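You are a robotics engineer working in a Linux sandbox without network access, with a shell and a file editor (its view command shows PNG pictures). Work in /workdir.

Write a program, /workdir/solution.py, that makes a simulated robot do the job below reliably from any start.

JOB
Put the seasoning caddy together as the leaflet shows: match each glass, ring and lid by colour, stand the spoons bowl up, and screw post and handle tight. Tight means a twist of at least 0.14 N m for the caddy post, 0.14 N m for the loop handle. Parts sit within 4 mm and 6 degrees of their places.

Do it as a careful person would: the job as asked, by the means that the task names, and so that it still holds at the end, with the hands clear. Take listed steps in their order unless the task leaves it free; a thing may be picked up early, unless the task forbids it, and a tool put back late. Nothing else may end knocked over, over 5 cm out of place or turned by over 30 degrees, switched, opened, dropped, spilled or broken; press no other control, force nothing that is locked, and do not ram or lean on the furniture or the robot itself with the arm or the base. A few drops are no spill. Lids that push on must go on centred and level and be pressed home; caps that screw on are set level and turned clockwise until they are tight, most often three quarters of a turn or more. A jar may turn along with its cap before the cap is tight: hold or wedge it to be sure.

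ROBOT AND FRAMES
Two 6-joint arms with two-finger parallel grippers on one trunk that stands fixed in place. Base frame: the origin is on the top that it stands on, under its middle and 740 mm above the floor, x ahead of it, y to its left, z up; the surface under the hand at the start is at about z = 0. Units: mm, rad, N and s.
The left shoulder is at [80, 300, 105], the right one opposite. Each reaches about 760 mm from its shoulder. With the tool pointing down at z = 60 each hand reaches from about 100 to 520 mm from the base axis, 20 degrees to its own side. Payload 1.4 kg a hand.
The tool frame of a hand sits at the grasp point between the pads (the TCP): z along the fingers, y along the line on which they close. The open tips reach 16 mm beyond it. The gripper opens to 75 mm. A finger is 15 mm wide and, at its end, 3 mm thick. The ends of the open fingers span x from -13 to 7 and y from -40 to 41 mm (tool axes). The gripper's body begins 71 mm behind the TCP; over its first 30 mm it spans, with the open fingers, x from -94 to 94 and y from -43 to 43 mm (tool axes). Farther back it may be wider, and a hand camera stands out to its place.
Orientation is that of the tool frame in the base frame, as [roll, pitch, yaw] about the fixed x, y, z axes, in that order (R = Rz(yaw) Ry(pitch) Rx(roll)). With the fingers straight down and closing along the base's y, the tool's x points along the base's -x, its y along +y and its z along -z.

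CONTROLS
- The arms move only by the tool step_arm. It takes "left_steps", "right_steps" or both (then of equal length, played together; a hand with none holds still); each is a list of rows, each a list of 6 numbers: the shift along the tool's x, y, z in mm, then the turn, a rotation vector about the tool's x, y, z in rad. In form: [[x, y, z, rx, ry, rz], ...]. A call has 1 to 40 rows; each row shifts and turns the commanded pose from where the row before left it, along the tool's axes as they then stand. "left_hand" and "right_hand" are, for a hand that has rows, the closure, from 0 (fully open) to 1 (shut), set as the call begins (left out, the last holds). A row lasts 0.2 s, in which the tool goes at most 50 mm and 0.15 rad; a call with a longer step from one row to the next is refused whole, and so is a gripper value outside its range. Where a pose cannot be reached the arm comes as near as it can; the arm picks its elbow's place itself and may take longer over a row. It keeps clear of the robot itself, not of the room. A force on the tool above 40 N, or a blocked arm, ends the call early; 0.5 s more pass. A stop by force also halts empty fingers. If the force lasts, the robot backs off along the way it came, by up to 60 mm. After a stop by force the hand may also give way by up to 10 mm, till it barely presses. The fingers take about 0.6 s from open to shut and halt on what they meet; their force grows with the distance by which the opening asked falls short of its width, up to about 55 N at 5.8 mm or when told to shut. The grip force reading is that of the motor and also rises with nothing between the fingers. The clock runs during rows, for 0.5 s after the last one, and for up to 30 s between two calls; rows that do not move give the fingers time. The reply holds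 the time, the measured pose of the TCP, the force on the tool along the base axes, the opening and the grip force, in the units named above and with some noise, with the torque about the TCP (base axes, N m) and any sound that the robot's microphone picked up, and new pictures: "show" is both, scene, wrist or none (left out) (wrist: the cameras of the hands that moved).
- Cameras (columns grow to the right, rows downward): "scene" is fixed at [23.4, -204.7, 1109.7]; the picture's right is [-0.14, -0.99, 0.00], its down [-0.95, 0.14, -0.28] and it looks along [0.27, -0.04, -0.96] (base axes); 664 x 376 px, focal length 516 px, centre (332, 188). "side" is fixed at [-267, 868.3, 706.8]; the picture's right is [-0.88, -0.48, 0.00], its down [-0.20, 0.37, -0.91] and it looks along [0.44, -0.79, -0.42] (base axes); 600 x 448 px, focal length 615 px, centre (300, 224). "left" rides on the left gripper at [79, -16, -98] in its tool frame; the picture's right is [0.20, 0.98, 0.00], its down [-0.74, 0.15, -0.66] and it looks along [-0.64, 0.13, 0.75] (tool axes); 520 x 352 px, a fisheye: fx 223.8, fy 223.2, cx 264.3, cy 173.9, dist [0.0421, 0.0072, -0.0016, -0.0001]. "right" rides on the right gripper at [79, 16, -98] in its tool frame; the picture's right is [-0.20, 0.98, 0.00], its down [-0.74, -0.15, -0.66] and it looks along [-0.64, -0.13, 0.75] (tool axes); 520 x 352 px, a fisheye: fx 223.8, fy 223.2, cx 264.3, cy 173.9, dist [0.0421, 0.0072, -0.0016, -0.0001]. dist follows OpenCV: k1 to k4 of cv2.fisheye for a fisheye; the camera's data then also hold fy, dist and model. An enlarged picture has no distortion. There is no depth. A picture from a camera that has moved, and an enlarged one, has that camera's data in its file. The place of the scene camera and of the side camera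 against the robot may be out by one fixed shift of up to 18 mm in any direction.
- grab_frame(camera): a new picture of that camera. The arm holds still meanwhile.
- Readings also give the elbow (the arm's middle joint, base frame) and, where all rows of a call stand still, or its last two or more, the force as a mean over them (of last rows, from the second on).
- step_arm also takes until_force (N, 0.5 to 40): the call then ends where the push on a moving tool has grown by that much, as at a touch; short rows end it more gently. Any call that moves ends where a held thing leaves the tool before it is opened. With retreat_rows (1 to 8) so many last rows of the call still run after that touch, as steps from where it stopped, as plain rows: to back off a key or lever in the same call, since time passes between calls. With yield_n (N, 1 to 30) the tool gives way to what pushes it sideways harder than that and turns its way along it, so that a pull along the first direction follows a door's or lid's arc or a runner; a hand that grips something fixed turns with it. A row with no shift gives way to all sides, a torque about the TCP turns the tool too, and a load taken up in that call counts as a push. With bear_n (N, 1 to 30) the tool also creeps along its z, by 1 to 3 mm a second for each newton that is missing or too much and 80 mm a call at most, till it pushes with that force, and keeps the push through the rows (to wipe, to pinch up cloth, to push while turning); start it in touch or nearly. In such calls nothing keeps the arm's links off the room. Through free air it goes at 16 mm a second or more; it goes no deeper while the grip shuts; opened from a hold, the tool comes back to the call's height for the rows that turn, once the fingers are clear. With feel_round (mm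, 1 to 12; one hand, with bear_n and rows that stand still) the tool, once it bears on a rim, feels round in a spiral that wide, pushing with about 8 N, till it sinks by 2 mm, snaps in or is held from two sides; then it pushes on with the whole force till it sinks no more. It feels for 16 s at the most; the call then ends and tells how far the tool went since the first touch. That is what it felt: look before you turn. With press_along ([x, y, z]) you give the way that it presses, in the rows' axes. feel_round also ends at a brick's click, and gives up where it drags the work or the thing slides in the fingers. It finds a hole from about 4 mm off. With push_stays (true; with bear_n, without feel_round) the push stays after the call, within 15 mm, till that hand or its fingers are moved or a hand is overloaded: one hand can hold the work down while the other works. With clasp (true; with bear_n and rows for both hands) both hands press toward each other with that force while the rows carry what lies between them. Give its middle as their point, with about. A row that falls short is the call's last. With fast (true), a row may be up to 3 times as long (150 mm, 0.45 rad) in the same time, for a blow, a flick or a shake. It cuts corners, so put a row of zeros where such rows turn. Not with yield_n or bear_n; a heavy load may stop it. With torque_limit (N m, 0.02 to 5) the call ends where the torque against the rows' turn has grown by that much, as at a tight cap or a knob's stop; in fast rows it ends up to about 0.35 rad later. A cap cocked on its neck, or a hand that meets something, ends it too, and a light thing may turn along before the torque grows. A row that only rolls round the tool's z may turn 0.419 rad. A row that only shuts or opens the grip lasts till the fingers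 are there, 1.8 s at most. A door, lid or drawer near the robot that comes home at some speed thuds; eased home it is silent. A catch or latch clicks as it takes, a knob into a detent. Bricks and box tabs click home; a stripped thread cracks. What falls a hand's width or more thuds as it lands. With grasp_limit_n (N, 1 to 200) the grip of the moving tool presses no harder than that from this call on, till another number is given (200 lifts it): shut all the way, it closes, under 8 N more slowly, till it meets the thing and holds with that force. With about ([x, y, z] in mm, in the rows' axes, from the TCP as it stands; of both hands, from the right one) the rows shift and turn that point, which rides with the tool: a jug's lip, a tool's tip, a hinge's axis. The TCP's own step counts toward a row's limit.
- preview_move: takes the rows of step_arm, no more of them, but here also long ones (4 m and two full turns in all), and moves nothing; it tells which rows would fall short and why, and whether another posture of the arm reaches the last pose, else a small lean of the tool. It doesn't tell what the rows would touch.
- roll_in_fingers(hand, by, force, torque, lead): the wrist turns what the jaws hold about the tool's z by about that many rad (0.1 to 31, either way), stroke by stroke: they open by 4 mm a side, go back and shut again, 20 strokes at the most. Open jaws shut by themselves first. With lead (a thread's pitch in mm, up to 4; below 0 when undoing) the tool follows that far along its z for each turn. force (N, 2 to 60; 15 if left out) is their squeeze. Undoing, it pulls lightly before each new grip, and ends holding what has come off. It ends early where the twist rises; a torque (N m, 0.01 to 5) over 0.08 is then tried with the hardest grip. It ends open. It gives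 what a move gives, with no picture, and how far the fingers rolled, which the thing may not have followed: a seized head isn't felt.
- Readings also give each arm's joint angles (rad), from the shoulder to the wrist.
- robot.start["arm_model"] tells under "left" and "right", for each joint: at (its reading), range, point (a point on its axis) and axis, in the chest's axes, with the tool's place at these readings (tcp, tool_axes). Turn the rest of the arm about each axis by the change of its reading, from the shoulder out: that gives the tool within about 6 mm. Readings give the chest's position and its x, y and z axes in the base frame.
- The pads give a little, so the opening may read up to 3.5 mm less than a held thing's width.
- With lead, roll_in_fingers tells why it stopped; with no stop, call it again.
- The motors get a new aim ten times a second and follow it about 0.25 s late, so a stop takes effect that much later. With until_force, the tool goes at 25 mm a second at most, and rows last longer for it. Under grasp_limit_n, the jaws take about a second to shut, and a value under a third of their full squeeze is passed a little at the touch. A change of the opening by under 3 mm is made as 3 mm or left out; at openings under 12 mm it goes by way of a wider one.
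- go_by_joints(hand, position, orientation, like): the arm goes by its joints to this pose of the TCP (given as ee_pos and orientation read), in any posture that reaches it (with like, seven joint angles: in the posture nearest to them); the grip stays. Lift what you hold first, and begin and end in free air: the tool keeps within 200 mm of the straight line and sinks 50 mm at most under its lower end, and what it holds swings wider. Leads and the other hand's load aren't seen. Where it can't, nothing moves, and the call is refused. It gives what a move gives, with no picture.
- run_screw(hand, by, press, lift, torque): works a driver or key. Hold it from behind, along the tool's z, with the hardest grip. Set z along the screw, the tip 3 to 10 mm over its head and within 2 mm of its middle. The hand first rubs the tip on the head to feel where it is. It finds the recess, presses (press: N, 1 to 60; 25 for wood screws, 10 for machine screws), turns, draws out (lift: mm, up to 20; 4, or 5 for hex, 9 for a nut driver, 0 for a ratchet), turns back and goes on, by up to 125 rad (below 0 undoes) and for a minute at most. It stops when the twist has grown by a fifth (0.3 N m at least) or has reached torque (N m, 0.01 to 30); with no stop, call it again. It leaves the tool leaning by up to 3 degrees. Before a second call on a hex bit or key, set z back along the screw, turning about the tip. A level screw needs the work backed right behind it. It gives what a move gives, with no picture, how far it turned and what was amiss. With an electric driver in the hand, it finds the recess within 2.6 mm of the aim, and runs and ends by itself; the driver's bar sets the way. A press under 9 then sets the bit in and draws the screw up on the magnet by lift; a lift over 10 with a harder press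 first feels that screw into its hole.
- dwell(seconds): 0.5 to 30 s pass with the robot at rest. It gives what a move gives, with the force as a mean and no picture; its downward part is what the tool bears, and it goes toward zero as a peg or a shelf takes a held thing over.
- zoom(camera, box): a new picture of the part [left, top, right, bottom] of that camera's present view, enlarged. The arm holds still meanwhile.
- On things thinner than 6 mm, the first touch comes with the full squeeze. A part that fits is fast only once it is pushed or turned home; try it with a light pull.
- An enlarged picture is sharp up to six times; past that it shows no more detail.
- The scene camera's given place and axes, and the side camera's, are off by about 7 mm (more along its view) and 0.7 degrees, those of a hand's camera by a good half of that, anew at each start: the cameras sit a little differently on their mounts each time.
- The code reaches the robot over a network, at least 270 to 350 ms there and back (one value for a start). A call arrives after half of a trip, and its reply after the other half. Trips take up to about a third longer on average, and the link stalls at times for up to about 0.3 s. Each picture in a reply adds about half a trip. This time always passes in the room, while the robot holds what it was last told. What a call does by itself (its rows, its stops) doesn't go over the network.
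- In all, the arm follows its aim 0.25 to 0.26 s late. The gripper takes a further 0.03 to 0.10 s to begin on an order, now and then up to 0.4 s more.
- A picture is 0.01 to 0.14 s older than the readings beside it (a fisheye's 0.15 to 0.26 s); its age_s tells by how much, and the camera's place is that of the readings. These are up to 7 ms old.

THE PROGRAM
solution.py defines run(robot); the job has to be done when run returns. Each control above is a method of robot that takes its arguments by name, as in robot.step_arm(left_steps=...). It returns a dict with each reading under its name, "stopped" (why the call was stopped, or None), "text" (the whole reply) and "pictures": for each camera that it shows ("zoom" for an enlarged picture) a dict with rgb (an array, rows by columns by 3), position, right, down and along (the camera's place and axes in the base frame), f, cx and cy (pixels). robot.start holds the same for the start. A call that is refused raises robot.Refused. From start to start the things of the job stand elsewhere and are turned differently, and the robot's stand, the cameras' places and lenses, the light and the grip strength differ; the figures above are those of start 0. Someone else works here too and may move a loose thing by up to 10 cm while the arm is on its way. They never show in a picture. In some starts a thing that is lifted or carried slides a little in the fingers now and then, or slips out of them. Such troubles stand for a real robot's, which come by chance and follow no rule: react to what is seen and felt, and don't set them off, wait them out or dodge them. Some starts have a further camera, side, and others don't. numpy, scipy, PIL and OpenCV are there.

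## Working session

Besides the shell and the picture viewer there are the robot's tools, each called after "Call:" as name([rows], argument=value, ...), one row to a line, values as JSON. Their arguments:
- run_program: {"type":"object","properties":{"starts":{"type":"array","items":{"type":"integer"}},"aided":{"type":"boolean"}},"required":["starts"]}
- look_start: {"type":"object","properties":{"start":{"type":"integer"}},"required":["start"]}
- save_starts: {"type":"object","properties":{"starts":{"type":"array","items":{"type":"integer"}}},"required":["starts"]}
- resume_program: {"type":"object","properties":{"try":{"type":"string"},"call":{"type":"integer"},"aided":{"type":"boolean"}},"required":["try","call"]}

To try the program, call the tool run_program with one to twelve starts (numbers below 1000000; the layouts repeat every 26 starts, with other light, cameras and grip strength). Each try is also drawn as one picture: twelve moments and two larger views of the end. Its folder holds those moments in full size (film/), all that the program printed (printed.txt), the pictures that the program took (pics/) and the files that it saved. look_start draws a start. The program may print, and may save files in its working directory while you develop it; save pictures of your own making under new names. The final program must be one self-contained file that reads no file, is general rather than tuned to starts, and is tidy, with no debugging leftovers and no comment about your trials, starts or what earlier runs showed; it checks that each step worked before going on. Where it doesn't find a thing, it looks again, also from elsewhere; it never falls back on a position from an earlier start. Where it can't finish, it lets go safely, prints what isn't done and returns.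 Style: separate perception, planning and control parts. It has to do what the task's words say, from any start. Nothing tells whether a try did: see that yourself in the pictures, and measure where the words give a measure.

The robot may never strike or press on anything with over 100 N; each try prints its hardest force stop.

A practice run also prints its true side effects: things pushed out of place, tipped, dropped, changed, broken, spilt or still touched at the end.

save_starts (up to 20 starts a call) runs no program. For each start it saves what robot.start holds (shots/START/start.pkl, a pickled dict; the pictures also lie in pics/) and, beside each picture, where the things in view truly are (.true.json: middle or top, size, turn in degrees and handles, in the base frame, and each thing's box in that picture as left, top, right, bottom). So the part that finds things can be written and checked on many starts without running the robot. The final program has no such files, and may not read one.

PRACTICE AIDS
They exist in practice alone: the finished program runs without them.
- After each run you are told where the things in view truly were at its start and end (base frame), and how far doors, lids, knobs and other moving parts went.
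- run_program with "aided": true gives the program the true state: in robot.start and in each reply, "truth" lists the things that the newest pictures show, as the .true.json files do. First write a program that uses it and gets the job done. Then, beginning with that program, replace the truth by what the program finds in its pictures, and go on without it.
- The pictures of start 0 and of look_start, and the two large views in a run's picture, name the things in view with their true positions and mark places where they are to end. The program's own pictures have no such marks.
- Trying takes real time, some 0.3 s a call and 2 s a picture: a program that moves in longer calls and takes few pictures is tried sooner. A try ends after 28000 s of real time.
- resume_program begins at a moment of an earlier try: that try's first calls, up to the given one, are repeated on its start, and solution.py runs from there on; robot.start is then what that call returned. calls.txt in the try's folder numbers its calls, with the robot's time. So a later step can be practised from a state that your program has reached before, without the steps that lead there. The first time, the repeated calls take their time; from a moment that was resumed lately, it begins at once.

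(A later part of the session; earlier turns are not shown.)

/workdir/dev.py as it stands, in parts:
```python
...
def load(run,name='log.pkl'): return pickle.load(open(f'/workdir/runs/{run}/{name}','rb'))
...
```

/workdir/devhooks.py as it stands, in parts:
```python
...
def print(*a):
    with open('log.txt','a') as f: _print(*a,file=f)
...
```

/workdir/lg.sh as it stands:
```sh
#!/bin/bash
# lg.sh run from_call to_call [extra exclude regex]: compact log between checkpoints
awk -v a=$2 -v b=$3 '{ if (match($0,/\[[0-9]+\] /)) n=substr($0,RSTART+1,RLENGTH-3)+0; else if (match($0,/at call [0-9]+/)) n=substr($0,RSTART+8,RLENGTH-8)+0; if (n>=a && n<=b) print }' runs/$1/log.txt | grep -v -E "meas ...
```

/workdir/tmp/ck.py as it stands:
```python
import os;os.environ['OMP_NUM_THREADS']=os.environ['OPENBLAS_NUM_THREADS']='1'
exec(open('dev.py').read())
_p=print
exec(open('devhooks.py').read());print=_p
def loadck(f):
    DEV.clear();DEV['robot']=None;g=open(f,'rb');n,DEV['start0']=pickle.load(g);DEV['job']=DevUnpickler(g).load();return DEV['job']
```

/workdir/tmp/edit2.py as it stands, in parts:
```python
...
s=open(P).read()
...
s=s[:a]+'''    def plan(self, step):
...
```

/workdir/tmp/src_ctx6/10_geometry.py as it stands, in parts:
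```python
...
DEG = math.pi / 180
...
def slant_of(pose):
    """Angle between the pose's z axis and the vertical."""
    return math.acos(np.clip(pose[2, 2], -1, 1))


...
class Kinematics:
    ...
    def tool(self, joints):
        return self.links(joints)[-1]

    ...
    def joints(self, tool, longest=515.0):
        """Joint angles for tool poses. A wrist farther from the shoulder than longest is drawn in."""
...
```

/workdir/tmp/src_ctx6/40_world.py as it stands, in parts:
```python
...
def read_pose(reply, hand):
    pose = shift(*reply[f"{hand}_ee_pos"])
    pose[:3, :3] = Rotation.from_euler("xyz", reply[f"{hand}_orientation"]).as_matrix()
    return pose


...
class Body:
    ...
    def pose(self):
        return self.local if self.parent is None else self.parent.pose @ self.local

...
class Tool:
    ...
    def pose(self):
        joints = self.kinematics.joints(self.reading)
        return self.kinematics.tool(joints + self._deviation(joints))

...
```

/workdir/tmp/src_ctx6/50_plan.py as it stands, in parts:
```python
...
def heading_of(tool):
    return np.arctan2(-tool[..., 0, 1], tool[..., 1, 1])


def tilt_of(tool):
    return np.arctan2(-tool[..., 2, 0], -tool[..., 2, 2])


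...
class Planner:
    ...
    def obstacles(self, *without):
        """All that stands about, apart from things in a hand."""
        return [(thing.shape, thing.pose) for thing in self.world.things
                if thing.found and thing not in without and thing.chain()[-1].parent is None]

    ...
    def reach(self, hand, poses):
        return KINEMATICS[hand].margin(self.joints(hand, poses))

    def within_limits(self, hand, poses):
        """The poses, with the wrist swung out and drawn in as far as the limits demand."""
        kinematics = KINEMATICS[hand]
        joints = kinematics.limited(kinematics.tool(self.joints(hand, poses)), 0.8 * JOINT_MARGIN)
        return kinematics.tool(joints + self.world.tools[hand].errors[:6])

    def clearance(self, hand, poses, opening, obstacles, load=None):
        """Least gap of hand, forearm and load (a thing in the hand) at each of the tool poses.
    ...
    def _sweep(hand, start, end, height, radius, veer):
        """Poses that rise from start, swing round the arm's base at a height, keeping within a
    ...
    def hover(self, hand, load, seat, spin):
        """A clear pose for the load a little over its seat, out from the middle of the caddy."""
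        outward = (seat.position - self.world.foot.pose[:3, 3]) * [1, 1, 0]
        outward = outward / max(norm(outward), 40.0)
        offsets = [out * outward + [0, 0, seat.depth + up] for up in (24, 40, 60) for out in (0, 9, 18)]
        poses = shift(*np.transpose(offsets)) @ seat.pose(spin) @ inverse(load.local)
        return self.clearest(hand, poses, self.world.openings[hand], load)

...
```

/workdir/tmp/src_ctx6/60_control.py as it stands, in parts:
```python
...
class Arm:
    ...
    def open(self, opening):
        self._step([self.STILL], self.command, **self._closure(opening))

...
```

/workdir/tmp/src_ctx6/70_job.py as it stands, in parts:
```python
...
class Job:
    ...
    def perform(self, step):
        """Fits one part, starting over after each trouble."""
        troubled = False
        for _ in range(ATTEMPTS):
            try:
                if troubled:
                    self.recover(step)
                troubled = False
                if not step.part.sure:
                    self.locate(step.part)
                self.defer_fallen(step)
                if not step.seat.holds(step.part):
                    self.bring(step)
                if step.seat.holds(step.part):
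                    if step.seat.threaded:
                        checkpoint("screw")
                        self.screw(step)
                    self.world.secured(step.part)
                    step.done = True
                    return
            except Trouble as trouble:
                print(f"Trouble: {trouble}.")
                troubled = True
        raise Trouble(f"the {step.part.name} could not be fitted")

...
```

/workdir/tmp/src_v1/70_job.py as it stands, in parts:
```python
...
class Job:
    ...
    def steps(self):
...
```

```bash
cd /workdir; for s in 3 5 9 12; do echo "--- $s"; grep -E "^(==|Trouble|DROPPED|pick|REVIEW|Traceback|[A-Za-z]*Error|real)" runs/023_start$s/log.txt | sed -E 's/Grip\(point=([^w]*), width=([0-9.]+).*\)\)/G\1,\2/; s/checkpoint //; s/ at call/ @/; s/, real.*//' | cut -c1-130 | uniq -c | awk '{$1=($1>1?$1"x":"");print}' | head -48 | tr '\n' ';'; echo; done
```

```text
--- 3
 == 0 ring frame @ 9, clock 14.7; pick ring frame left G(0, 0, 43.5),27 -34 25 7.3; == 1 post @ 31, clock 82.0; pick post left G(0, 0, 32),22 17 20 3.2; Trouble: the post has slipped out of the fingers.; pick post left G(0, 0, 32),22 -34 20 3.3; == screw @ 75, clock 183.6; == 2 red glass @ 166, clock 377.9; pick red glass right G(0, 0, 58),54 21 25 4.2; == 3 white glass @ 195, clock 450.1; pick white glass right G(0, 0, 58),54 24 35 5.6; == 4 yellow glass @ 223, clock 512.6; pick yellow glass right G(0, 0, 58),54 80 20 3.5; == 5 green glass @ 244, clock 558.2; pick green glass left G(0, 0, 58),54 -68 30 4.6; Trouble: the green glass is not seen where it should be.; pick green glass left G(0, 0, 58),54 -20 40 5.8; Trouble: the left arm was stopped: stopped in row 7 (left hand): the held thing left the tool; the commanded pose is now the measu; pick green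 glass left G(0, 0, 58),54 -88 25 8.0; Trouble: the left arm was stopped: stopped in row 5 (left hand): the held thing left the tool; the commanded pose is now the measu;9x Trouble: the green glass is not seen where it should be.; Traceback (most recent call last):; == end @ 900, clock 2409.0; real time 3056;
--- 5
 == 0 ring frame @ 9, clock 14.8; pick ring frame right G(0, 0, 43.5),27 42 30 7.7; == 1 post @ 39, clock 102.5; pick post left G(0, 0, 32),22 -4 30 3.7; DROPPED post at [395.23 213.38 146.34] 13 56; == dropped post @ 55, clock 145.3; Trouble: dropped on purpose.; pick post right G(0, 0, 32),22 107 45 11.8; == screw @ 108, clock 286.6; == 2 yellow glass @ 185, clock 466.6; pick yellow glass right G(0, 0, 58),54 62 20 3.5; == 3 red glass @ 208, clock 515.9; pick red glass right G(0, 0, 58),54 0 15 3.4; == 4 white glass @ 232, clock 567.6; pick white glass right G(0, 0, 58),54 3 10 6.5; == 5 green glass @ 260, clock 625.6; pick green glass left G(0, 0, 58),54 -62 50 6.6; == 6 yellow lid @ 284, clock 688.0; pick yellow lid right G(0, 0, 22),19 82 15 5.5; == 7 red lid @ 315, clock 765.1; pick red lid right G(0, 0, 22),19 -16 20 5.5; == 8 white lid @ 335, clock 807.6; pick white lid right G(0, 0, 22),19 -16 15 5.5; == 9 green lid @ 356, clock 850.2; pick green lid right G(0, 0, 22),19 -64 15 5.7; == 10 loop handle @ 375, clock 893.0; pick loop handle left G(0, 0, 41),58 2 40 3.8; DROPPED loop handle at [220.81 115.17 178.73] 49 77; == dropped loop handle @ 389, clock 934.4; Trouble: dropped on purpose.; pick loop handle left Garray([-24.4, 0. , 47. ]),9.5 -80 10 4.9; Trouble: the loop handle is not seen where it should be.; pick loop handle right Garray([17.25, 0. , 64.25]),9.5 55 10 5.5; Trouble: the loop handle is not seen where it should be.; pick loop handle right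 G(0, 0, 47.0),58 -106 -30 13.0; == screw @ 502, clock 1269.1; == 11 spoon 4 @ 637, clock 1533.6; pick spoon 4 right G(0, 0, 65),8.7 243 30 10.5; == 12 spoon 3 @ 659, clock 1591.7; pick spoon 3 right G(0, 0, 65),8.7 243 25 8.5; == 13 spoon 2 @ 685, clock 1657.8; pick spoon 2 right G(0, 0, 65),8.7 243 30 9.0; == 14 spoon 1 @ 708, clock 1716.1; pick spoon 1 right G(0, 0, 65),8.7 261 30 6.9; == review @ 728, clock 1766.5; == end @ 735, clock 1786.1; real time 2567;
--- 9
 == 0 ring frame @ 9, clock 14.7; pick ring frame right G(0, 0, 43.5),27 43 30 7.8; Trouble: the ring frame is not seen where it should be.; pick ring frame left G(0, 0, 43.5),27 -56 30 8.1; == 1 post @ 46, clock 120.4; pick post left G(0, 0, 32),22 0 35 4.1; DROPPED post at [409.58 122.93 152.63] 27 58; == dropped post @ 60, clock 154.6; Trouble: dropped on purpose.; pick post left G(0, 0, 32),22 -54 30 4.0; == screw @ 102, clock 254.2; == 2 yellow glass @ 183, clock 449.4; pick yellow glass right G(0, 0, 58),54 73 20 3.4; == 3 red glass @ 206, clock 502.4; pick red glass right G(0, 0, 58),54 1 15 3.4; == 4 white glass @ 236, clock 566.8; pick white glass right G(0, 0, 58),54 0 15 5.9; == 5 green glass @ 255, clock 605.0; pick green glass left G(0, 0, 58),54 -98 40 5.4; == 6 yellow lid @ 289, clock 690.7; pick yellow lid right G(0, 0, 22),19 105 20 5.6; == 7 red lid @ 316, clock 761.3; pick red lid right G(0, 0, 22),19 -14 20 5.5; == 8 white lid @ 345, clock 824.7; pick white lid right G(0, 0, 22),19 -19 15 5.4; == 9 green lid @ 374, clock 886.8; pick green lid right G(0, 0, 22),19 -5 15 5.5; == 10 loop handle @ 393, clock 929.6; pick loop handle left G(0, 0, 41),58 30 40 3.9; DROPPED loop handle at [434.57 186.12 132.64] 20 65; == dropped loop handle @ 408, clock 970.9; Trouble: dropped on purpose.; pick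 loop handle left G(0, 0, 41),58 1 40 5.3; == screw @ 450, clock 1070.0; == 11 spoon 4 @ 586, clock 1348.7; pick spoon 4 right G(0, 0, 65),8.7 241 15 10.3; == 12 spoon 3 @ 612, clock 1417.1; pick spoon 3 right G(0, 0, 65),8.7 241 30 7.5; == 13 spoon 2 @ 643, clock 1501.3; pick spoon 2 right G(0, 0, 65),8.7 241 20 8.4; == 14 spoon 1 @ 664, clock 1557.2; pick spoon 1 right G(0, 0, 65),8.7 241 25 7.4; == review @ 691, clock 1627.7; == end @ 701, clock 1653.5; real time 2356;
--- 12
 == 0 ring frame @ 16, clock 35.2; pick ring frame right G(0, 0, 43.5),27 41 20 7.0; == 1 post @ 38, clock 94.7; pick post left G(0, 0, 32),22 36 30 4.6; DROPPED post at [317.68 53.68 148.87] 38 66; == dropped post @ 51, clock 135.9; Trouble: dropped on purpose.; pick post left G(0, 0, 32),22 286 35 13.4; == screw @ 96, clock 245.3; == 2 yellow glass @ 176, clock 436.9; pick yellow glass right G(0, 0, 58),54 66 20 3.5; == 3 red glass @ 199, clock 486.4; pick red glass right G(0, 0, 58),54 -6 15 3.4; == 4 white glass @ 218, clock 525.4; pick white glass right G(0, 0, 58),54 -8 10 6.0; == 5 green glass @ 238, clock 564.2; pick green glass right G(0, 0, 58),54 -44 -20 14.6;12x Trouble: no clear way for the right arm.; Traceback (most recent call last):;3x Trouble: no clear way for the right arm.; == end @ 289, clock 646.6; real time 922;
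```

```bash
cd /workdir && W=230 ./lg.sh 023_start3 244 312 | head -70; grep -E "^(26[0-9]|27[0-9]|28[0-9]|29[0-9]|30[0-9]) step" runs/023_start3/trace.txt | sed -E 's/step_arm clock //; s/real [0-9.]+ cpu [0-9.]+ //; s/ +/ /g' | cut -c1-200
```

```text
 [244] right ring frame: q 0.83 d [-0.1 0.2 -0.6] [0. 0. 0.1] m1 s0.4 T[383 2 42] y-81 t0 err[-0.9 0.6 -0.1]
 [244] right foot: q 0.95 d [0.1 0.3 0.7] [-0.3 0.7 -0.] m18 s0.4 T[383 2 40] y-102 t0 err[-0.8 0.7 -0.1]
 [244] right yellow glass: q 0.76 d [-1.4 -0.2 0.1] [0.1 -0.1 -0.] m2 s0.4 T[356 -36 54] y-122 t0 err[-2.2 0.5 0.2]
offset [-1.28 -0.15 0.01] s0.4
== checkpoint 5 green glass at call 244, clock 558.2, real 839
pick green glass left G(0, 0, 58),54 -68 30 4.6
 [249] left green glass: q 0.84 d [2. -0. 5.4] [-0.6 0.1 0.1] m20 s0.0 T[247 -156 38] y-106 t0 err[0.1 0. 0.1]
 [251] left green glass: NO q 0.02 0.06 d [20. -8. 8.3] [-1.3 -0.7 0.4] m18 s0.0 T[336 -180 38] y-107 t0 err[-88.9 24. 0.1]
Trouble: the green glass is not seen where it should be.
 [260] search scene green glass: q 0.77 c [0.54] a [0.71] d [-1.2 -0.6 1.3] [0.1 -0.3 0.] m0 s0.0 T[336 -180 38] y-107 t0 err[-1.2 -0.3 0.]
pick green glass left G(0, 0, 58),54 -20 40 5.8
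 [262] left green glass: q 0.77 d [0.3 1.4 0.5] [0. 0.3 0.] m2 s0.0 T[336 -180 38] y-107 t0 err[-0.8 0.4 0.]
 [264] left green glass: q 0.76 d [0.6 1. -1.1] [0.1 0. 0.] m2 s0.0 T[336 -180 38] y-107 t0 err[-0.6 0.6 0.]
grip error [1.69 -0.54 2.94 -0. 0. 0.]
width 55.1 34.1
 [268] left green glass: q 0.78 d [-0.1 -0.8 -1.2] [-0.4 0.5 -0.4] m3 s0.9 T[334 -177 83] y-107 t1 err[1.1 0.4 -1.9]
 [269] TEXT stopped in row 7 (left hand): the held thing left the tool; the commanded pose is now the measured one
Trouble: the left arm was stopped: stopped in row 7 (left hand): the held thing left the tool; the commanded pose is now the measured one.
 [278] search scene green glass: q 0.72 0.69 0.71 0.35 c [0.58 0.58 0.58 0.38] a [0.6 0.61 0.6 0.65] d [-1.3 -1.6 4.1] [0.3 -0.5 0.] m2 s0.0 T[321 -124 38] y-112 t0 err[-0.9 0.1 0.]
pick green glass left G(0, 0, 58),54 -88 25 8.0
 [281] left green glass: q 0.81 d [-0.2 0.2 0.9] [-0.2 0.4 0.1] m2 s0.0 T[321 -124 38] y-112 t0 err[-0.6 0.3 0.]
 [284] left green glass: q 0.75 d [-0.1 0.4 -0.7] [-0.2 0.3 0.] m2 s0.1 T[321 -124 38] y-112 t0 err[-0.3 0.6 0.]
grip error [1.24 0.03 2.72 -0. 0.01 -0.]
width 54.6 34.7
 [288] left green glass: q 0.77 d [-1.2 -0.6 -0.9] [-0.2 0.8 -0.3] m4 s0.6 T[320 -122 85] y-112 t0 err[0.2 0.5 -2.]
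 [289] TEXT stopped in row 5 (left hand): the held thing left the tool; the commanded pose is now the measured one
Trouble: the left arm was stopped: stopped in row 5 (left hand): the held thing left the tool; the commanded pose is now the measured one.
 [299] search scene green glass: NO q 0.29 0.23 0.14 0.20 0.31 0.24 0.14 0.20 c [0.37 0.31 0.25 0.32 0.37 0.31 0.25 0.32] a [0.47 0.58 0.54 0.58 0.47 0.58 0.54 0.58] d [3.4 2.4 -0.4] [0.1 0.1 -0.] m1 s0.0 T[249 -142 27] y-78 t88 e
 [302] search right green glass: no candidates
 [303] search right green glass: NO q 0.13 0.06 0.12 0.07 c [0.34 0.24 0.34 0.25] a [0.7 0.72 0.7 0.72] d [-17.3 2.5 -0.7] [-0.2 0.1 0.] m13 s0.0 T[249 -142 27] y-78 t88 err[56.7 41.6 11.]
 [305] search right green glass: NO q 0.08 c [0.21] a [0.74] d [-10.1 7.3 -1.] [0.3 -0.2 -0.] m7 s0.0 T[249 -142 27] y-78 t88 err[56.7 41.6 11.]
 [306] search right green glass: NO q 0.18 0.20 0.11 0.08 0.19 c [0.32 0.31 0.2 0.21 0.31] a [0.53 0.56 0.79 0.62 0.56] d [2.7 -2.9 0.5] [0. -0.2 0.] m1 s0.0 T[249 -142 27] y-78 t88 err[56.7 41.6 11.]
 [308] search right green glass: NO q 0.14 c [0.26] a [0.68] d [-11.6 -1.6 -3.8] [0.2 -0.4 -0.] m11 s0.0 T[249 -142 27] y-78 t88 err[56.7 41.6 11.]
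 [309] search right green glass: NO q 0.19 0.19 0.25 0.25 0.22 0.24 0.25 c [0.28 0.22 0.27 0.1 0.27 0.09 0.1] a [0.56 0.68 0.57 0.87 0.61 0.92 0.9] d [7.7 21.9 -1.8] [-0.5 0. -0.] m22 s0.0 T[249 -142 27] y-78 t88 err[56.7 41.6 11.
261 612.5 dt 13.1 left rows 37 {} pos [ 293.5 -169. 178.5] lag [ 232.47 -774.59 -53.01] F [-1.0, 3.3, -2.2] M [0.0, 0.01, -0.03] open 74.5
263 617.2 dt 4.7 left rows 14 {} pos [ 328.1 -182.4 104.7] lag [ 36.26 -12.22 -71.27] F [0.4, -2.3, 0.7] M [0.0, -0.01, -0.01] open 74.5
265 620.2 dt 3.0 left rows 7 {'until_force': 12} pos [ 327.9 -183.2 74.8] lag [ 0.06 -0.72 -30.32] F [0.2, -2.9, 0.1] M [-0.01, -0.04, 0.02] open 74.5
266 621.9 dt 1.7 left rows 1 {'grasp_limit_n': 35, 'left_hand': 1.0} pos [ 327.2 -182.8 72.7] lag [-0.33 -0.34 -3.9 ] F [-0.1, -0.1, 0.8] M [-0.03, 0.0, -0.03] open 55.1
267 624.1 dt 2.2 left rows 6 {} pos [ 325.6 -179.8 118.3] lag [-1.93 2.66 41.7 ] F [-0.1, 0.1, -2.5] M [0.01, -0.01, -0.03] open 55.1
269 627.7 dt 3.6 left rows 21 {} pos [ 284.2 -100. 116.6] lag [-44.72 84.19 -9.4 ] F [0.9, 0.1, 0.6] M [0.01, 0.01, -0.03] open 20.5
270 628.8 dt 1.1 left rows 1 {'left_hand': 1.0} pos [284.6 -99.7 116.6] lag [0.4 0.3 0. ] F [0.3, -0.3, -0.5] M [-0.03, -0.02, 0.01] open 0.0
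271 630.0 dt 1.2 left rows 1 {'left_hand': 0.7866666666666666} pos [284.4 -99.9 116.6] lag [0.2 0.1 0. ] F [-0.4, 0.1, 0.6] M [0.01, 0.01, 0.01] open 16.0
272 631.7 dt 1.7 left rows 4 {} pos [284.8 -99.5 142.7] lag [ 0.6 0.5 26.1] F [-0.1, 1.1, -1.3] M [0.01, -0.01, -0.01] open 16.0
273 640.4 dt 8.7 left rows 38 {} pos [ 60.4 604.7 231.5] lag [-223.88 704.3 84.91] F [-1.0, -0.1, -0.7] M [0.02, -0.04, -0.01] open 16.0
279 654.5 dt 14.1 left rows 39 {} pos [323.8 -99. 187. ] lag [ 263.53 -703.92 -44.67] F [2.4, -1.3, 0.9] M [0.01, 0.01, 0.0] open 16.0
280 656.1 dt 1.6 left rows 1 {'left_hand': 0.0} pos [324. -98.9 181.4] lag [ 3.37 1.44 -1.35] F [0.1, 0.4, -0.6] M [0.02, 0.0, 0.06] open 74.6
282 660.7 dt 4.6 left rows 14 {} pos [ 324.2 -123.9 104.6] lag [ 3.57 -23.56 -78.15] F [-1.0, 1.9, -0.6] M [-0.03, -0.01, 0.0] open 74.6
283 663.4 dt 2.7 left rows 9 {} pos [ 321.9 -124.7 103.8] lag [-1.87 -0.54 -0.99] F [0.6, -0.2, -0.1] M [0.02, 0.0, -0.02] open 74.6
285 666.5 dt 3.1 left rows 7 {'until_force': 12} pos [ 322.5 -125.1 74.2] lag [ 0.55 -0.2 -30.3 ] F [1.3, -1.8, -0.2] M [-0.02, 0.0, 0.04] open 74.6
286 668.3 dt 1.8 left rows 1 {'grasp_limit_n': 35, 'left_hand': 1.0} pos [ 322.7 -125.9 73. ] lag [ 0.23 -0.84 -2.68] F [0.5, -0.1, 0.4] M [0.0, 0.0, 0.01] open 54.6
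287 670.4 dt 2.1 left rows 6 {} pos [ 321.7 -123. 119.7] lag [-0.77 2.06 44.02] F [-0.7, 2.1, -2.4] M [-0.02, -0.02, -0.02] open 54.6
289 673.5 dt 3.1 left rows 27 {} pos [ 308.3 -100.5 141.6] lag [-15.07 26.94 17.37] F [-0.7, 0.6, -1.9] M [0.0, -0.03, -0.04] open 20.3
290 674.6 dt 1.1 left rows 1 {'left_hand': 1.0} pos [ 307.7 -100.7 141.4] lag [-0.6 -0.2 -0.2] F [0.1, 0.6, -0.3] M [-0.01, 0.01, 0.0] open 0.0
291 675.8 dt 1.2 left rows 1 {'left_hand': 0.7866666666666666} pos [ 308. -100.5 141.4] lag [-0.3 0. -0.2] F [-0.5, 0.8, 0.1] M [-0.02, 0.01, 0.02] open 16.0
292 677.3 dt 1.5 left rows 3 {} pos [307.2 -99.5 173.4] lag [-1.1 1. 31.8] F [-1.1, 2.4, -1.8] M [-0.01, -0.02, 0.01] open 16.0
293 686.3 dt 9.0 left rows 40 {} pos [ 61.2 606.7 231.6] lag [-246.56 706.83 60.21] F [0.2, 0.9, 0.4] M [0.05, 0.01, -0.01] open 16.0
294 688.2 dt 1.9 left rows 5 {} pos [ 60.1 604.2 229.9] lag [-0.18 -0.86 -1.85] F [0.2, 0.0, -1.9] M [0.01, -0.06, 0.0] open 16.0
300 700.1 dt 11.9 right rows 27 {} pos [ 284.9 -120.4 150.5] lag [225.09 479.92 -80.78] F [1.2, 0.3, 1.3] M [0.03, 0.04, -0.01] open 62.8
301 701.4 dt 1.3 right rows 1 {'right_hand': 0.0} pos [ 284.3 -120. 149.4] lag [-0.01 -1.2 0.5 ] F [-0.2, 0.5, 0.3] M [0.0, 0.01, 0.0] open 74.8
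304 706.9 dt 5.5 right rows 12 {} pos [253.3 -82.8 135.2] lag [-31.01 36. -13.7 ] F [0.0, -0.8, -0.1] M [0.02, 0.01, 0.04] open 74.8
307 715.1 dt 8.2 right rows 23 {} pos [ 315.3 -153.8 136.5] lag [ 62.04 -71.82 -0.92] F [-1.1, 0.4, 0.0] M [0.0, 0.0, -0.02] open 74.8
```

```bash
cd /workdir && for d in runs/01[5-9]_* runs/02*; do [ -f $d/log.txt ] && echo "$(basename $d): $(awk '/^pick /{p=$2" "$3; n++} /TEXT.*left the tool|has slipped/{printf "[%s #%d] ",p,n} END{printf "picks %d",n}' $d/log.txt)"; done; grep -n "SOUND\|TEXT" runs/023_start3/log.txt | head -20 | cut -c1-220; grep -E "^(3[6-9]|4[0-4]) step" runs/023_start3/trace.txt | sed -E 's/step_arm clock //; s/real [0-9.]+ cpu [0-9.]+ //; s/ +/ /g' | cut -c1-200
```

```text
015_start3: picks 0
016_start3: picks 0
017_start0: picks 0
017_start1: [ #0] picks 0
017_start2: picks 0
017_start3: picks 0
018_start2: picks 0
019_start0: [ring frame #1] picks 15
019_start1: picks 8
019_start4: picks 13
019_start8: picks 16
021_start1: picks 16
021_start12: picks 4
021_start2: [loop handle #11] picks 13
021_start6: picks 16
022_start0: [loop handle #8] picks 15
022_start12: [loop handle #7] [spoon 4 #10] picks 17
022_start3: [post left #2] [post left #2] picks 8
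022_start5: picks 13
023_start12: picks 7
023_start3: [post left #2] [post left #2] [green glass #8] [green glass #9] picks 9
023_start5: picks 19
023_start9: picks 18
30:   [27] TEXT stopped in row 20 (left hand): the force on the tool changed by as much as was asked; the commanded pose now lies on the row's line, as far along as the tool got
47:   [42] TEXT heard: thud
48:   [42] TEXT stopped in row 14 (left hand): the held thing left the tool; the commanded pose is now the measured one
49:   [42] SOUND heard thud
80:   [71] TEXT stopped in row 9 (left hand): the force on the tool changed by as much as was asked; the commanded pose now lies on the row's line, as far along as the tool got
169:   [156] TEXT stopped in row 9 (left hand): the torque grew by the amount asked; the commanded pose is now the measured one
177:   [162] TEXT stopped in row 3 (left hand): the torque grew by the amount asked; the commanded pose is now the measured one
210:   [191] TEXT stopped in row 11 (right hand): the force on the tool changed by as much as was asked; the commanded pose now lies on the row's line, as far along as the tool got
247:   [219] TEXT stopped in row 12 (right hand): the force on the tool changed by as much as was asked; the commanded pose now lies on the row's line, as far along as the tool got
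272:   [240] TEXT stopped in row 12 (right hand): the force on the tool changed by as much as was asked; the commanded pose now lies on the row's line, as far along as the tool got
302:   [269] TEXT stopped in row 7 (left hand): the held thing left the tool; the commanded pose is now the measured one
319:   [289] TEXT stopped in row 5 (left hand): the held thing left the tool; the commanded pose is now the measured one
37 99.6 dt 4.5 left rows 10 {'until_force': 12} pos [370.7 397.7 60.5] lag [ 0.37 -0.78 -40.66] F [-0.5, -0.3, 1.0] M [0.01, 0.0, 0.0] open 43.6
38 100.6 dt 1.0 left rows 1 {} pos [371. 397.5 57.6] lag [ 0.15 -0.61 1.79] F [0.9, -0.1, 1.1] M [-0.02, -0.03, 0.0] open 43.6
39 102.3 dt 1.7 left rows 1 {'grasp_limit_n': 45, 'left_hand': 1.0} pos [371.4 397.8 55.8] lag [ 0.55 -0.31 3.24] F [0.4, -0.6, 2.0] M [-0.01, 0.07, -0.03] open 20.7
40 104.4 dt 2.1 left rows 6 {} pos [369.1 397.3 94.8] lag [-1.75 -0.81 42.24] F [0.5, -0.2, -0.9] M [0.0, -0.02, -0.01] open 20.7
42 109.5 dt 5.1 left rows 14 {} pos [425.9 263.1 158.6] lag [ 53.35 -135.08 56.26] F [0.4, 0.7, 0.4] M [0.0, 0.02, 0.02] open 0.0
43 110.6 dt 1.1 left rows 1 {'left_hand': 1.0} pos [425.9 263.4 158.6] lag [0. 0.3 0. ] F [-0.2, -0.3, 0.2] M [0.02, -0.02, 0.0] open 0.0
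44 111.9 dt 1.3 left rows 1 {'left_hand': 0.7866666666666666} pos [425.9 263.6 158.6] lag [0. 0.5 0. ] F [0.0, 0.3, -0.3] M [0.0, 0.02, 0.01] open 16.0
```

View /workdir/runs/023_start3/v0306.jpg

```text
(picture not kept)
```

```bash
cd /workdir; W=200 ./lg.sh 023_start12 238 256 "offset" | head -24; grep -E "^(239|24[0-9]|25[0-4]) step" runs/023_start12/trace.txt | sed -E 's/step_arm clock //; s/real [0-9.]+ cpu [0-9.]+ //; s/ +/ /g; s/ lag.*//' | cut -c1-200
cat > tmp/r1.py <<'EOF'
exec(open('tmp/ck.py').read())
job=loadck('runs/023_start12/ck_0289.pkl');w=job.world;pl=job.planner;arm=job.arms['right'];step=job.steps[5]
g=open('runs/023_start12/steps.pkl','rb');S=[]
try:
    while 1:S.append(pickle.load(g))
except EOFError: pass
r=[s for s in S if s['n']<=248][-1];arm.tool.reading=read_pose(r['reply'],'right');print(r['n'],arm.pose[:3,3],tilt_of(arm.pose)/DEG,pl.joints('right',arm.pose)/DEG,'err',arm.tool.errors[:6]/DEG)
print('load slant',slant_of(arm.load.pose)/DEG)
spin=pl.spin('right',arm.load,arm.grip,step.seat);end=pl.hover('right',arm.load,step.seat,spin)
print('spin',spin/DEG,end[:3,3],heading_of(end)/DEG,tilt_of(end)/DEG,pl.joints('right',end)/DEG,slant_of(end@arm.load.local)/DEG)
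ob=pl.obstacles();print(pl.clearance('right',np.array([arm.pose,end]),54,ob,arm.load))
for h in (120,160,200):
  for veer in (0,-70,70):
    for radius in ((0,800),(230,800)):
        poses,along=pl._sweep('right',arm.pose,end,h,radius,veer);poses[1:-1]=pl.within_limits('right',poses[1:-1])
        print(h,veer,radius,'tip %.1f reach %.1f gap %.1f'%(np.arccos((poses[1:]@arm.load.local)[:,2,2].min())/DEG,pl.reach('right',poses).min()/DEG,pl.clearance('right',poses,54,ob,arm.load).min()))
EOF
python3 tmp/r1.py
```

```text
 [238] right ring frame: q 0.83 d [-0.7 0.5 -0.1] [-0. -0. 0.1] m1 s0.4 T[273 -141 42] y-85 t0 err[10. 2.3 -0.2]
 [238] right foot: q 0.96 d [-0.2 0.2 0.9] [0.1 -0.1 0.] m2 s0.4 T[273 -140 40] y-69 t0 err[9.9 2. -0.2]
 [238] right white glass: q 0.79 d [-0.8 2.2 2.3] [-0.1 -0.1 0.] m15 s0.4 T[310 -170 54] y-98 t0 err[9.5 3.6 -0.5]
== checkpoint 5 green glass at call 238, clock 564.2, real 827
pick green glass right G(0, 0, 58),54 -44 -20 14.6
 [241] right green glass: q 0.58 0.59 d [-0.9 -0.6 0.8] [0.3 0.8 -0.1] m3 s0.1 T[161 -328 38] y-119 t0 err[11.7 -0.7 0.]
 [243] right green glass: q 0.62 d [-1. 1. 1.4] [-0.1 0.3 -0.] m5 s0.1 T[161 -328 38] y-119 t0 err[11.9 -0.7 0.1]
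grip error [0.1 0.09 -1.91 0.01 -0.01 -0.]
width 55.4 31.8
 [247] right green glass: q 0.65 d [1.4 -1.8 0.4] [-1.1 -0.6 0.1] m2 s4.6 T[175 -337 74] y-120 t3 err[12.2 0.6 0.3]
Trouble: no clear way for the right arm.
Trouble: no clear way for the right arm.
Trouble: no clear way for the right arm.
Trouble: no clear way for the right arm.
Trouble: no clear way for the right arm.
Trouble: no clear way for the right arm.
Trouble: no clear way for the right arm.
Trouble: no clear way for the right arm.
Trouble: no clear way for the right arm.
Trouble: no clear way for the right arm.
Trouble: no clear way for the right arm.
Trouble: no clear way for the right arm.
Traceback (most recent call last):
239 568.1 dt 3.9 right rows 8 {} pos [ 243.1 -375. 154.5]
240 569.4 dt 1.3 right rows 1 {'right_hand': 0.0} pos [ 243. -374.8 154.5]
242 574.7 dt 5.3 right rows 17 {} pos [ 168.8 -326.4 106.2]
244 577.8 dt 3.1 right rows 7 {'until_force': 12} pos [ 168.4 -325.9 78.9]
245 579.5 dt 1.7 right rows 1 {'grasp_limit_n': 35, 'right_hand': 1.0} pos [ 168.5 -326.3 77.9]
246 581.8 dt 2.3 right rows 7 {} pos [ 180.4 -332.9 112.9]
248 585.0 dt 3.2 right rows 1 {'right_hand': 1.0} pos [ 180.7 -332.6 113. ]
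249 586.3 dt 1.3 right rows 2 {} pos [ 182.5 -334.4 111.8]
250 588.2 dt 1.9 right rows 5 {} pos [ 202.3 -344.7 127. ]
251 589.9 dt 1.7 right rows 1 {'right_hand': 1.0} pos [ 202.3 -344.7 127. ]
252 591.1 dt 1.2 right rows 2 {} pos [ 204.9 -345.8 125.7]
253 593.0 dt 1.9 right rows 5 {} pos [ 225.1 -356.5 145.8]
254 594.3 dt 1.3 right rows 1 {'right_hand': 1.0} pos [ 225.1 -356.5 145.8]
248 [ 189.78 -339.67  106.46] -16.417732489754076 [-28.76  -5.61 119.88  85.42  84.27  16.42] err [ 0.85 -0.89  0.09 -3.16  0.94 -0.81]
load slant 4.587832414497403
spin -165.0 [227.17 -95.99 146.43] 150.71190403250327 -21.00516415380157 [ 71.71   0.97 105.73  82.1  109.53 -76.52] 8.102757220463911e-05
[37.37 28.97]
120 0 (0, 800) tip 8.7 reach 2.0 gap -9.9
120 0 (230, 800) tip 11.4 reach 2.0 gap -11.4
120 -70 (0, 800) tip 7.7 reach 2.0 gap -9.0
120 -70 (230, 800) tip 10.4 reach 2.0 gap -9.2
120 70 (0, 800) tip 9.9 reach 2.0 gap -18.9
120 70 (230, 800) tip 12.4 reach 2.0 gap -22.5
160 0 (0, 800) tip 16.2 reach 2.0 gap -9.8
160 0 (230, 800) tip 18.9 reach 2.0 gap -10.4
160 -70 (0, 800) tip 16.8 reach 2.0 gap -7.2
160 -70 (230, 800) tip 18.6 reach 2.0 gap -6.2
160 70 (0, 800) tip 16.1 reach 2.0 gap -10.9
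160 70 (230, 800) tip 19.1 reach 2.0 gap -9.3
200 0 (0, 800) tip 25.2 reach 2.0 gap 2.7
200 0 (230, 800) tip 28.6 reach 2.0 gap 27.7
200 -70 (0, 800) tip 25.8 reach 2.0 gap 1.9
200 -70 (230, 800) tip 28.3 reach 2.0 gap 1.6
200 70 (0, 800) tip 25.4 reach 2.0 gap -5.2
200 70 (230, 800) tip 28.9 reach 2.0 gap 16.9
```

```bash
cd /workdir && for r in 017_start1 019_start0 021_start2 022_start0 022_start12 022_start3 023_start3; do for n in $(grep -E "TEXT.*left the tool" runs/$r/log.txt | sed -E 's/.*\[([0-9]+)\].*/\1/'); do echo "== $r $n"; awk -v n=$n '$1<=n && /step_arm/ {l[++k]=$0; if (/grasp_limit/) g=k} END{for(i=g;i<=k;i++) print l[i]}' runs/$r/trace.txt | sed -E 's/step_arm clock //; s/real [0-9.]+ cpu [0-9.]+ //; s/ +/ /g; s/ lag.*open/ open/; s/\{.*\}//' | tr '\n' '|' | cut -c1-420; echo; done; done
```

```text
== 017_start1 41
38 92.8 dt 1.9 left rows 1  pos [301.1 272.6 49.3] open 21.0|39 94.9 dt 2.1 left rows 6  pos [297.9 273.1 87.7] open 20.8|41 99.1 dt 4.2 left rows 18  pos [339.1 29.7 149.3] open 0.0|

== 019_start0 15
15 39.1 dt 1.9 right rows 1  pos [406. 70.1 63.7] open 24.4|

== 021_start2 348
345 797.2 dt 1.5 left rows 1  pos [342.4 513.1 62.1] open 58.3|346 799.2 dt 2.0 left rows 6  pos [341.6 512.4 99.9] open 58.3|348 806.4 dt 7.2 left rows 40  pos [286. 235.5 168.3] open 32.8|

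== 022_start0 250
247 570.7 dt 1.4 right rows 1  pos [209. 96.2 25.6] open 58.2|248 572.9 dt 2.2 right rows 6  pos [210.8 105.9 64.2] open 58.2|250 577.9 dt 5.0 right rows 40  pos [221.9 139.9 104.4] open 10.5|

== 022_start12 173
172 394.7 dt 1.6 left rows 1  pos [273.2 314. 68.8] open 58.3|173 397.1 dt 2.4 left rows 6  pos [272. 313.9 112.9] open 21.1|

== 022_start12 276
211 495.0 dt 1.7 right rows 1  pos [302.1 211. 20.9] open 58.3|212 497.1 dt 2.1 right rows 6  pos [302.6 210.9 55.6] open 58.3|214 504.9 dt 7.8 right rows 40  pos [188. 97.3 106.4] open 58.3|215 505.9 dt 1.0 right rows 1  pos [188. 97.3 106.3] open 58.3|216 508.2 dt 2.3 right rows 7  pos [200.7 133. 130.5] open 58.3|217 514.3 dt 6.1 right rows 26  pos [126. 180.5 134.2] open 58.3|219 518.8 dt 4.5 right rows 14  pos [

== 022_start3 40
37 93.8 dt 1.6 left rows 1  pos [371.1 398.6 57.8] open 20.7|38 95.9 dt 2.1 left rows 6  pos [368.7 397.7 96.3] open 20.7|40 99.2 dt 3.3 left rows 19  pos [373.7 389.8 157.7] open 0.0|

== 023_start3 42
39 102.3 dt 1.7 left rows 1  pos [371.4 397.8 55.8] open 20.7|40 104.4 dt 2.1 left rows 6  pos [369.1 397.3 94.8] open 20.7|42 109.5 dt 5.1 left rows 14  pos [425.9 263.1 158.6] open 0.0|

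== 023_start3 269
266 621.9 dt 1.7 left rows 1  pos [ 327.2 -182.8 72.7] open 55.1|267 624.1 dt 2.2 left rows 6  pos [ 325.6 -179.8 118.3] open 55.1|269 627.7 dt 3.6 left rows 21  pos [ 284.2 -100. 116.6] open 20.5|

== 023_start3 289
286 668.3 dt 1.8 left rows 1  pos [ 322.7 -125.9 73. ] open 54.6|287 670.4 dt 2.1 left rows 6  pos [ 321.7 -123. 119.7] open 54.6|289 673.5 dt 3.1 left rows 27  pos [ 308.3 -100.5 141.6] open 20.3|
```

```bash
cd /workdir && for s in 5 9; do awk '{k=$2; for(i=1;i<=NF;i++){if($i=="real")r[k]+=$(i+1); if($i=="cpu")c[k]+=$(i+1); if($i=="dt")d[k]+=$(i+1)}; n[k]++} END{for(k in n) print k,n[k],"real",r[k],"cpu",c[k],"sim",d[k]}' runs/023_start$s/trace.txt; done; nproc; grep -c . runs/023_start5/trace.txt
```

```text
zoom 211 real 349.1 cpu 1.6 sim 0
grab_frame 5 real 6.3 cpu 0.3 sim 0
step_arm 519 real 1899.9 cpu 305.2 sim 1786.1
zoom 197 real 347.9 cpu 1.7 sim 0
grab_frame 5 real 11.5 cpu 5.8 sim 0
step_arm 499 real 1760 cpu 222.9 sim 1653.5
2
735
```

```bash
cd /workdir && W=190 ./lg.sh 023_start5 389 502 "measure.* (foot|ring frame|stand):|^offset" | head -60
```

```text
== checkpoint dropped loop handle at call 389, clock 934.4, real 1305
Trouble: dropped on purpose.
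 [399] search scene loop handle: q 0.86 0.72 0.70 0.80 0.25 0.66 c [0.69 0.65 0.65 0.67 0.44 0.66] a [0.87 0.82 0.83 0.82 0.88 0.82] d [2.8 -2.9 2.9] [-0.3 -1.5 -0.2] m0 s96.9 T[268 63 8] y-
 [402] search left loop handle: q 0.48 0.40 0.27 0.22 0.41 0.34 c [0.8 0.72 0.57 0.57 0.75 0.73] a [0.94 0.89 0.79 0.84 0.9 0.9] d [-4.7 -1.1 0.5] [1.4 7.2 -3.] m5 s98.4 T[268 63 8] y-171 t9
 [404] left loop handle: q 0.53 0.53 d [-4.2 0.6 -0.6] [-2.8 2.6 -1.] m7 s95.9 T[268 63 8] y-171 t96 err[-9.3 3.1 0.8]
pick loop handle left Garray([-24.4, 0. , 47.]),9.5 -80 10 4.9
 [407] left loop handle: q 0.43 0.47 d [-0. -0.8 -1.7] [-2.3 0.6 1.5] m1 s95.7 T[268 63 8] y-171 t96 err[-9.6 2.3 1.]
 [410] left loop handle: NO q 0.39 0.39 d [3.1 -0.1 -1.6] [1. -3.4 0.6] m1 s95.7 T[268 63 8] y-171 t96 err[-9.6 2.3 1.]
Trouble: the loop handle is not seen where it should be.
 [419] search scene loop handle: q 0.86 0.67 0.63 0.83 0.53 0.50 c [0.69 0.64 0.64 0.68 0.65 0.42] a [0.88 0.82 0.83 0.83 0.81 0.78] d [3.1 -1.4 1.5] [-0.4 -1.3 -0.3] m0 s96.8 T[268 63 8] y-
 [422] search left loop handle: q 0.50 0.33 0.27 0.34 0.36 0.28 c [0.82 0.73 0.56 0.75 0.73 0.55] a [0.93 0.89 0.8 0.9 0.89 0.85] d [-1.7 -0.2 0.3] [0.5 2.9 -3.] m5 s97.5 T[268 63 8] y-171 t
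 [424] left loop handle: q 0.58 0.54 d [0.9 1.3 -0.5] [-1.9 -2.6 0.5] m3 s95.6 T[268 63 8] y-171 t96 err[-9.9 3.5 0.7]
pick loop handle right Garray([17.25, 0. , 64.25]),9.5 55 10 5.5
 [429] right loop handle: q 0.60 0.59 d [2.6 3.1 1.1] [0.3 1.6 0.1] m6 s95.7 T[268 63 8] y-171 t96 err[-6.9 6. 0.8]
 [432] right loop handle: q 0.59 0.62 d [0.2 1.8 -0.9] [1.2 0.2 0.9] m1 s96.0 T[268 63 8] y-171 t96 err[-7. 6.4 0.3]
grip error [-3.2 0.31 4.26 -0. -0.01 0.]
width 9.8 42.8
 [438] right loop handle: NO q 0.35 0.40 d [4.2 5.5 -3.6] [-2.3 -0.4 -1.7] m3 s95.4 T[274 65 44] y178 t95 err[-11.9 4.1 0.4]
 [440] right loop handle: NO q 0.37 0.33 d [2.7 2.1 0.7] [-2.1 -0.2 -4.9] m16 s96.8 T[309 -326 34] y161 t97 err[2.6 5.5 -1.9]
 [442] right loop handle: NO q 0.32 0.31 d [2.9 2.1 0.7] [-1.8 -0.2 -4.8] m17 s97.2 T[307 -325 12] y161 t98 err[2.6 6. -1.6]
 [444] right loop handle: NO q 0.32 0.29 d [2.7 2.1 0.7] [-2. -0.2 -5.1] m17 s97.1 T[308 -328 15] y162 t98 err[2.9 6.1 -2.1]
 [446] right loop handle: NO q 0.32 0.31 d [2.8 2.1 0.7] [-2. -0.2 -5.] m17 s97.0 T[310 -328 15] y161 t98 err[2.7 5.9 -1.4]
 [448] right loop handle: NO q 0.32 0.29 d [2.8 2.2 0.6] [-2. -0.2 -4.9] m17 s97.0 T[307 -326 13] y162 t97 err[2.4 6.2 -1.3]
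 [450] right loop handle: NO q 0.33 0.30 d [2.6 2.1 0.7] [-2.1 -0.2 -5.2] m17 s97.0 T[309 -327 9] y162 t97 err[2.3 5.9 -1.3]
pressed to 12.5
 [453] right loop handle: NO q 0.34 0.31 d [1.5 2.8 -0.4] [0.9 2.2 3.8] m7 s97.1 T[309 -326 8] y162 t96 err[2.9 4.8 0.]
Trouble: the loop handle is not seen where it should be.
 [462] search scene loop handle: q 0.92 0.75 0.68 0.77 0.92 0.00 c [0.78 0.72 0.63 0.72 0.78 0.85] a [0.93 0.89 0.79 0.89 0.93 0.19] d [-3.1 -0.6 -0.6] [0. 4. -1.] m1 s97.0 T[309 -326 8] y16
 [465] search right loop handle: q 0.75 0.30 0.30 0.51 0.33 0.15 c [0.76 0.69 0.51 0.73 0.69 0.39] a [0.94 0.9 0.83 0.89 0.9 0.87] d [-3.4 0.1 -2.5] [-1. 4.7 -1.3] m3 s96.1 T[309 -326 8] y16
 [467] right loop handle: q 0.76 d [0.3 1.9 0.4] [0.2 -0.7 -0.3] m1 s96.3 T[309 -326 8] y162 t96 err[7.5 10.5 0.1]
pick loop handle right G(0, 0, 47.0),58 -106 -30 13.0
 [469] right loop handle: q 0.58 0.57 d [-0.1 0.9 0.9] [0. -0.2 0.1] m1 s96.4 T[309 -326 8] y162 t96 err[8.1 10.6 0.6]
 [472] right loop handle: q 0.56 0.53 d [1.2 0.2 -1.1] [-0.1 -1.7 0.2] m4 s96.2 T[309 -326 8] y162 t96 err[8.5 11. 0.2]
grip error [-2.52 0.78 1.85 -0. -0.01 -0.]
width 58.2 42.7
 [477] right loop handle: q 0.47 0.51 d [-1.1 -3.8 0.4] [-1.6 -0. -2.3] m1 s95.4 T[308 -326 49] y162 t96 err[9. 10.2 2.3]
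 [480] right post: q 0.81 d [2.7 -0.1 3.2] [-0.3 0.4 -0.2] m3 s0.4 T[328 -124 100] y-17 t0 err[1.5 10.7 -0.4]
 [480] right loop handle: q 0.82 d [0.3 0.1 -0.2] [1.7 0.1 -0.2] m5 s2.5 T[325 -122 185] y-63 t3 err[1.4 9.4 -0.1]
 [483] right post: q 0.79 d [-0.2 0. 0.5] [-0. -0. 0.] m0 s0.4 T[328 -124 100] y-17 t0 err[1.4 10.6 -0.4]
 [483] right loop handle: q 0.83 d [-0.4 -0.3 -0.] [1.7 0.1 -0.2] m3 s0.8 T[331 -123 173] y-63 t2 err[1.2 10.1 -0.2]
 [486] right post: q 0.81 d [-0.7 0.8 -0.1] [-0.1 -0. 0.] m1 s0.4 T[328 -124 100] y-17 t0 err[1.4 10.6 -0.4]
 [486] right loop handle: q 0.84 d [-0.8 -0.4 -0.] [2. 0. -0.2] m3 s0.5 T[330 -123 173] y-63 t3 err[1.6 10.3 -0.9]
 [488] right post: q 0.78 d [0.8 -0.4 -0.1] [-0. -0.1 -0.] m1 s0.4 T[328 -124 100] y-17 t0 err[1.4 10.6 -0.4]
 [488] right loop handle: q 0.83 d [-0.9 -0.6 -0.1] [1.7 0.1 -0.1] m2 s0.4 T[329 -123 175] y-62 t2 err[1.9 9.9 -0.9]
 [490] right post: q 0.80 d [0.3 0. -0.4] [-0. -0.1 -0.] m1 s0.5 T[328 -124 100] y-17 t0 err[1.5 10.6 -0.4]
 [490] right loop handle: q 0.81 d [-0.7 -0.4 -0.1] [1.4 0.1 -0.2] m2 s0.3 T[329 -124 175] y-63 t2 err[1.9 9.9 -0.7]
 [492] right post: q 0.66 d [-0.5 -0.5 0.4] [-0.1 0. -0.4] m1 s0.4 T[328 -124 100] y-17 t0 err[2. 11.6 -0.6]
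 [492] right loop handle: q 0.82 d [-1. -0.6 -0.1] [2.1 0.1 -0.2] m3 s1.3 T[334 -121 171] y-63 t2 err[0.4 11.2 -3.7]
pressed to 8.9
 [495] right post: q 0.83 d [-0.4 -1. -2.1] [0. -0.3 -0.1] m9 s0.5 T[328 -124 100] y-17 t0 err[2.1 11.1 -0.7]
 [495] right loop handle: q 0.54 0.40 d [-0.2 -0.2 0.3] [1.8 0. -0.] m4 s0.6 T[337 -118 171] y-63 t7 err[3. 11.4 -2.3]
pressed to 10.4
 [498] right post: q 0.79 d [-1.7 -0.3 -1.1] [0.1 -0.1 0.] m4 s0.5 T[328 -124 100] y-17 t0 err[1.2 10.9 -0.7]
 [498] right loop handle: q 0.62 0.37 d [-2.1 -1.4 -0.4] [3.6 -0. -0.5] m6 s0.6 T[334 -119 167] y-63 t10 err[3.6 12.6 -1.9]
pressed to 6.8
 [502] right post: q 0.94 d [-0.1 -0.1 0.3] [0. 0. 0.] m0 s0.5 T[328 -124 100] y-17 t0 err[1.1 10.8 -0.7]
 [502] right loop handle: q 0.92 d [0.2 0.2 -0.3] [0.3 -0.3 -1.7] m1 s0.8 T[328 -124 164] y-64 t0 err[1.9 10.7 -0.8]
== checkpoint screw at call 502, clock 1269.1, real 1773
swing right [15. 79.66 -10.34 34.66 30.]
```

```bash
cd /workdir && cat mont.py | head -20; python3 mont.py tmp/c.png 3 0.85 runs/023_start5/v0{402,410,438,446,469,492}.jpg
```

```text
import sys
from PIL import Image
def mont(files, out, cols=2, scale=1.0):
    ims=[Image.open(f).convert('RGB') if isinstance(f,str) else Image.fromarray(f) for f in files]
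    ims=[i.resize((int(i.width*scale),int(i.height*scale)),Image.LANCZOS) if scale!=1 else i for i in ims]
    w=max(i.width for i in ims);h=max(i.height for i in ims)
    rows=(len(ims)+cols-1)//cols
    M=Image.new('RGB',(w*cols,h*rows))
    for k,i in enumerate(ims): M.paste(i,((k%cols)*w,(k//cols)*h))
    M.save(out)
if __name__=='__main__':
    mont(sys.argv[4:],sys.argv[1],int(sys.argv[2]),float(sys.argv[3]))
```

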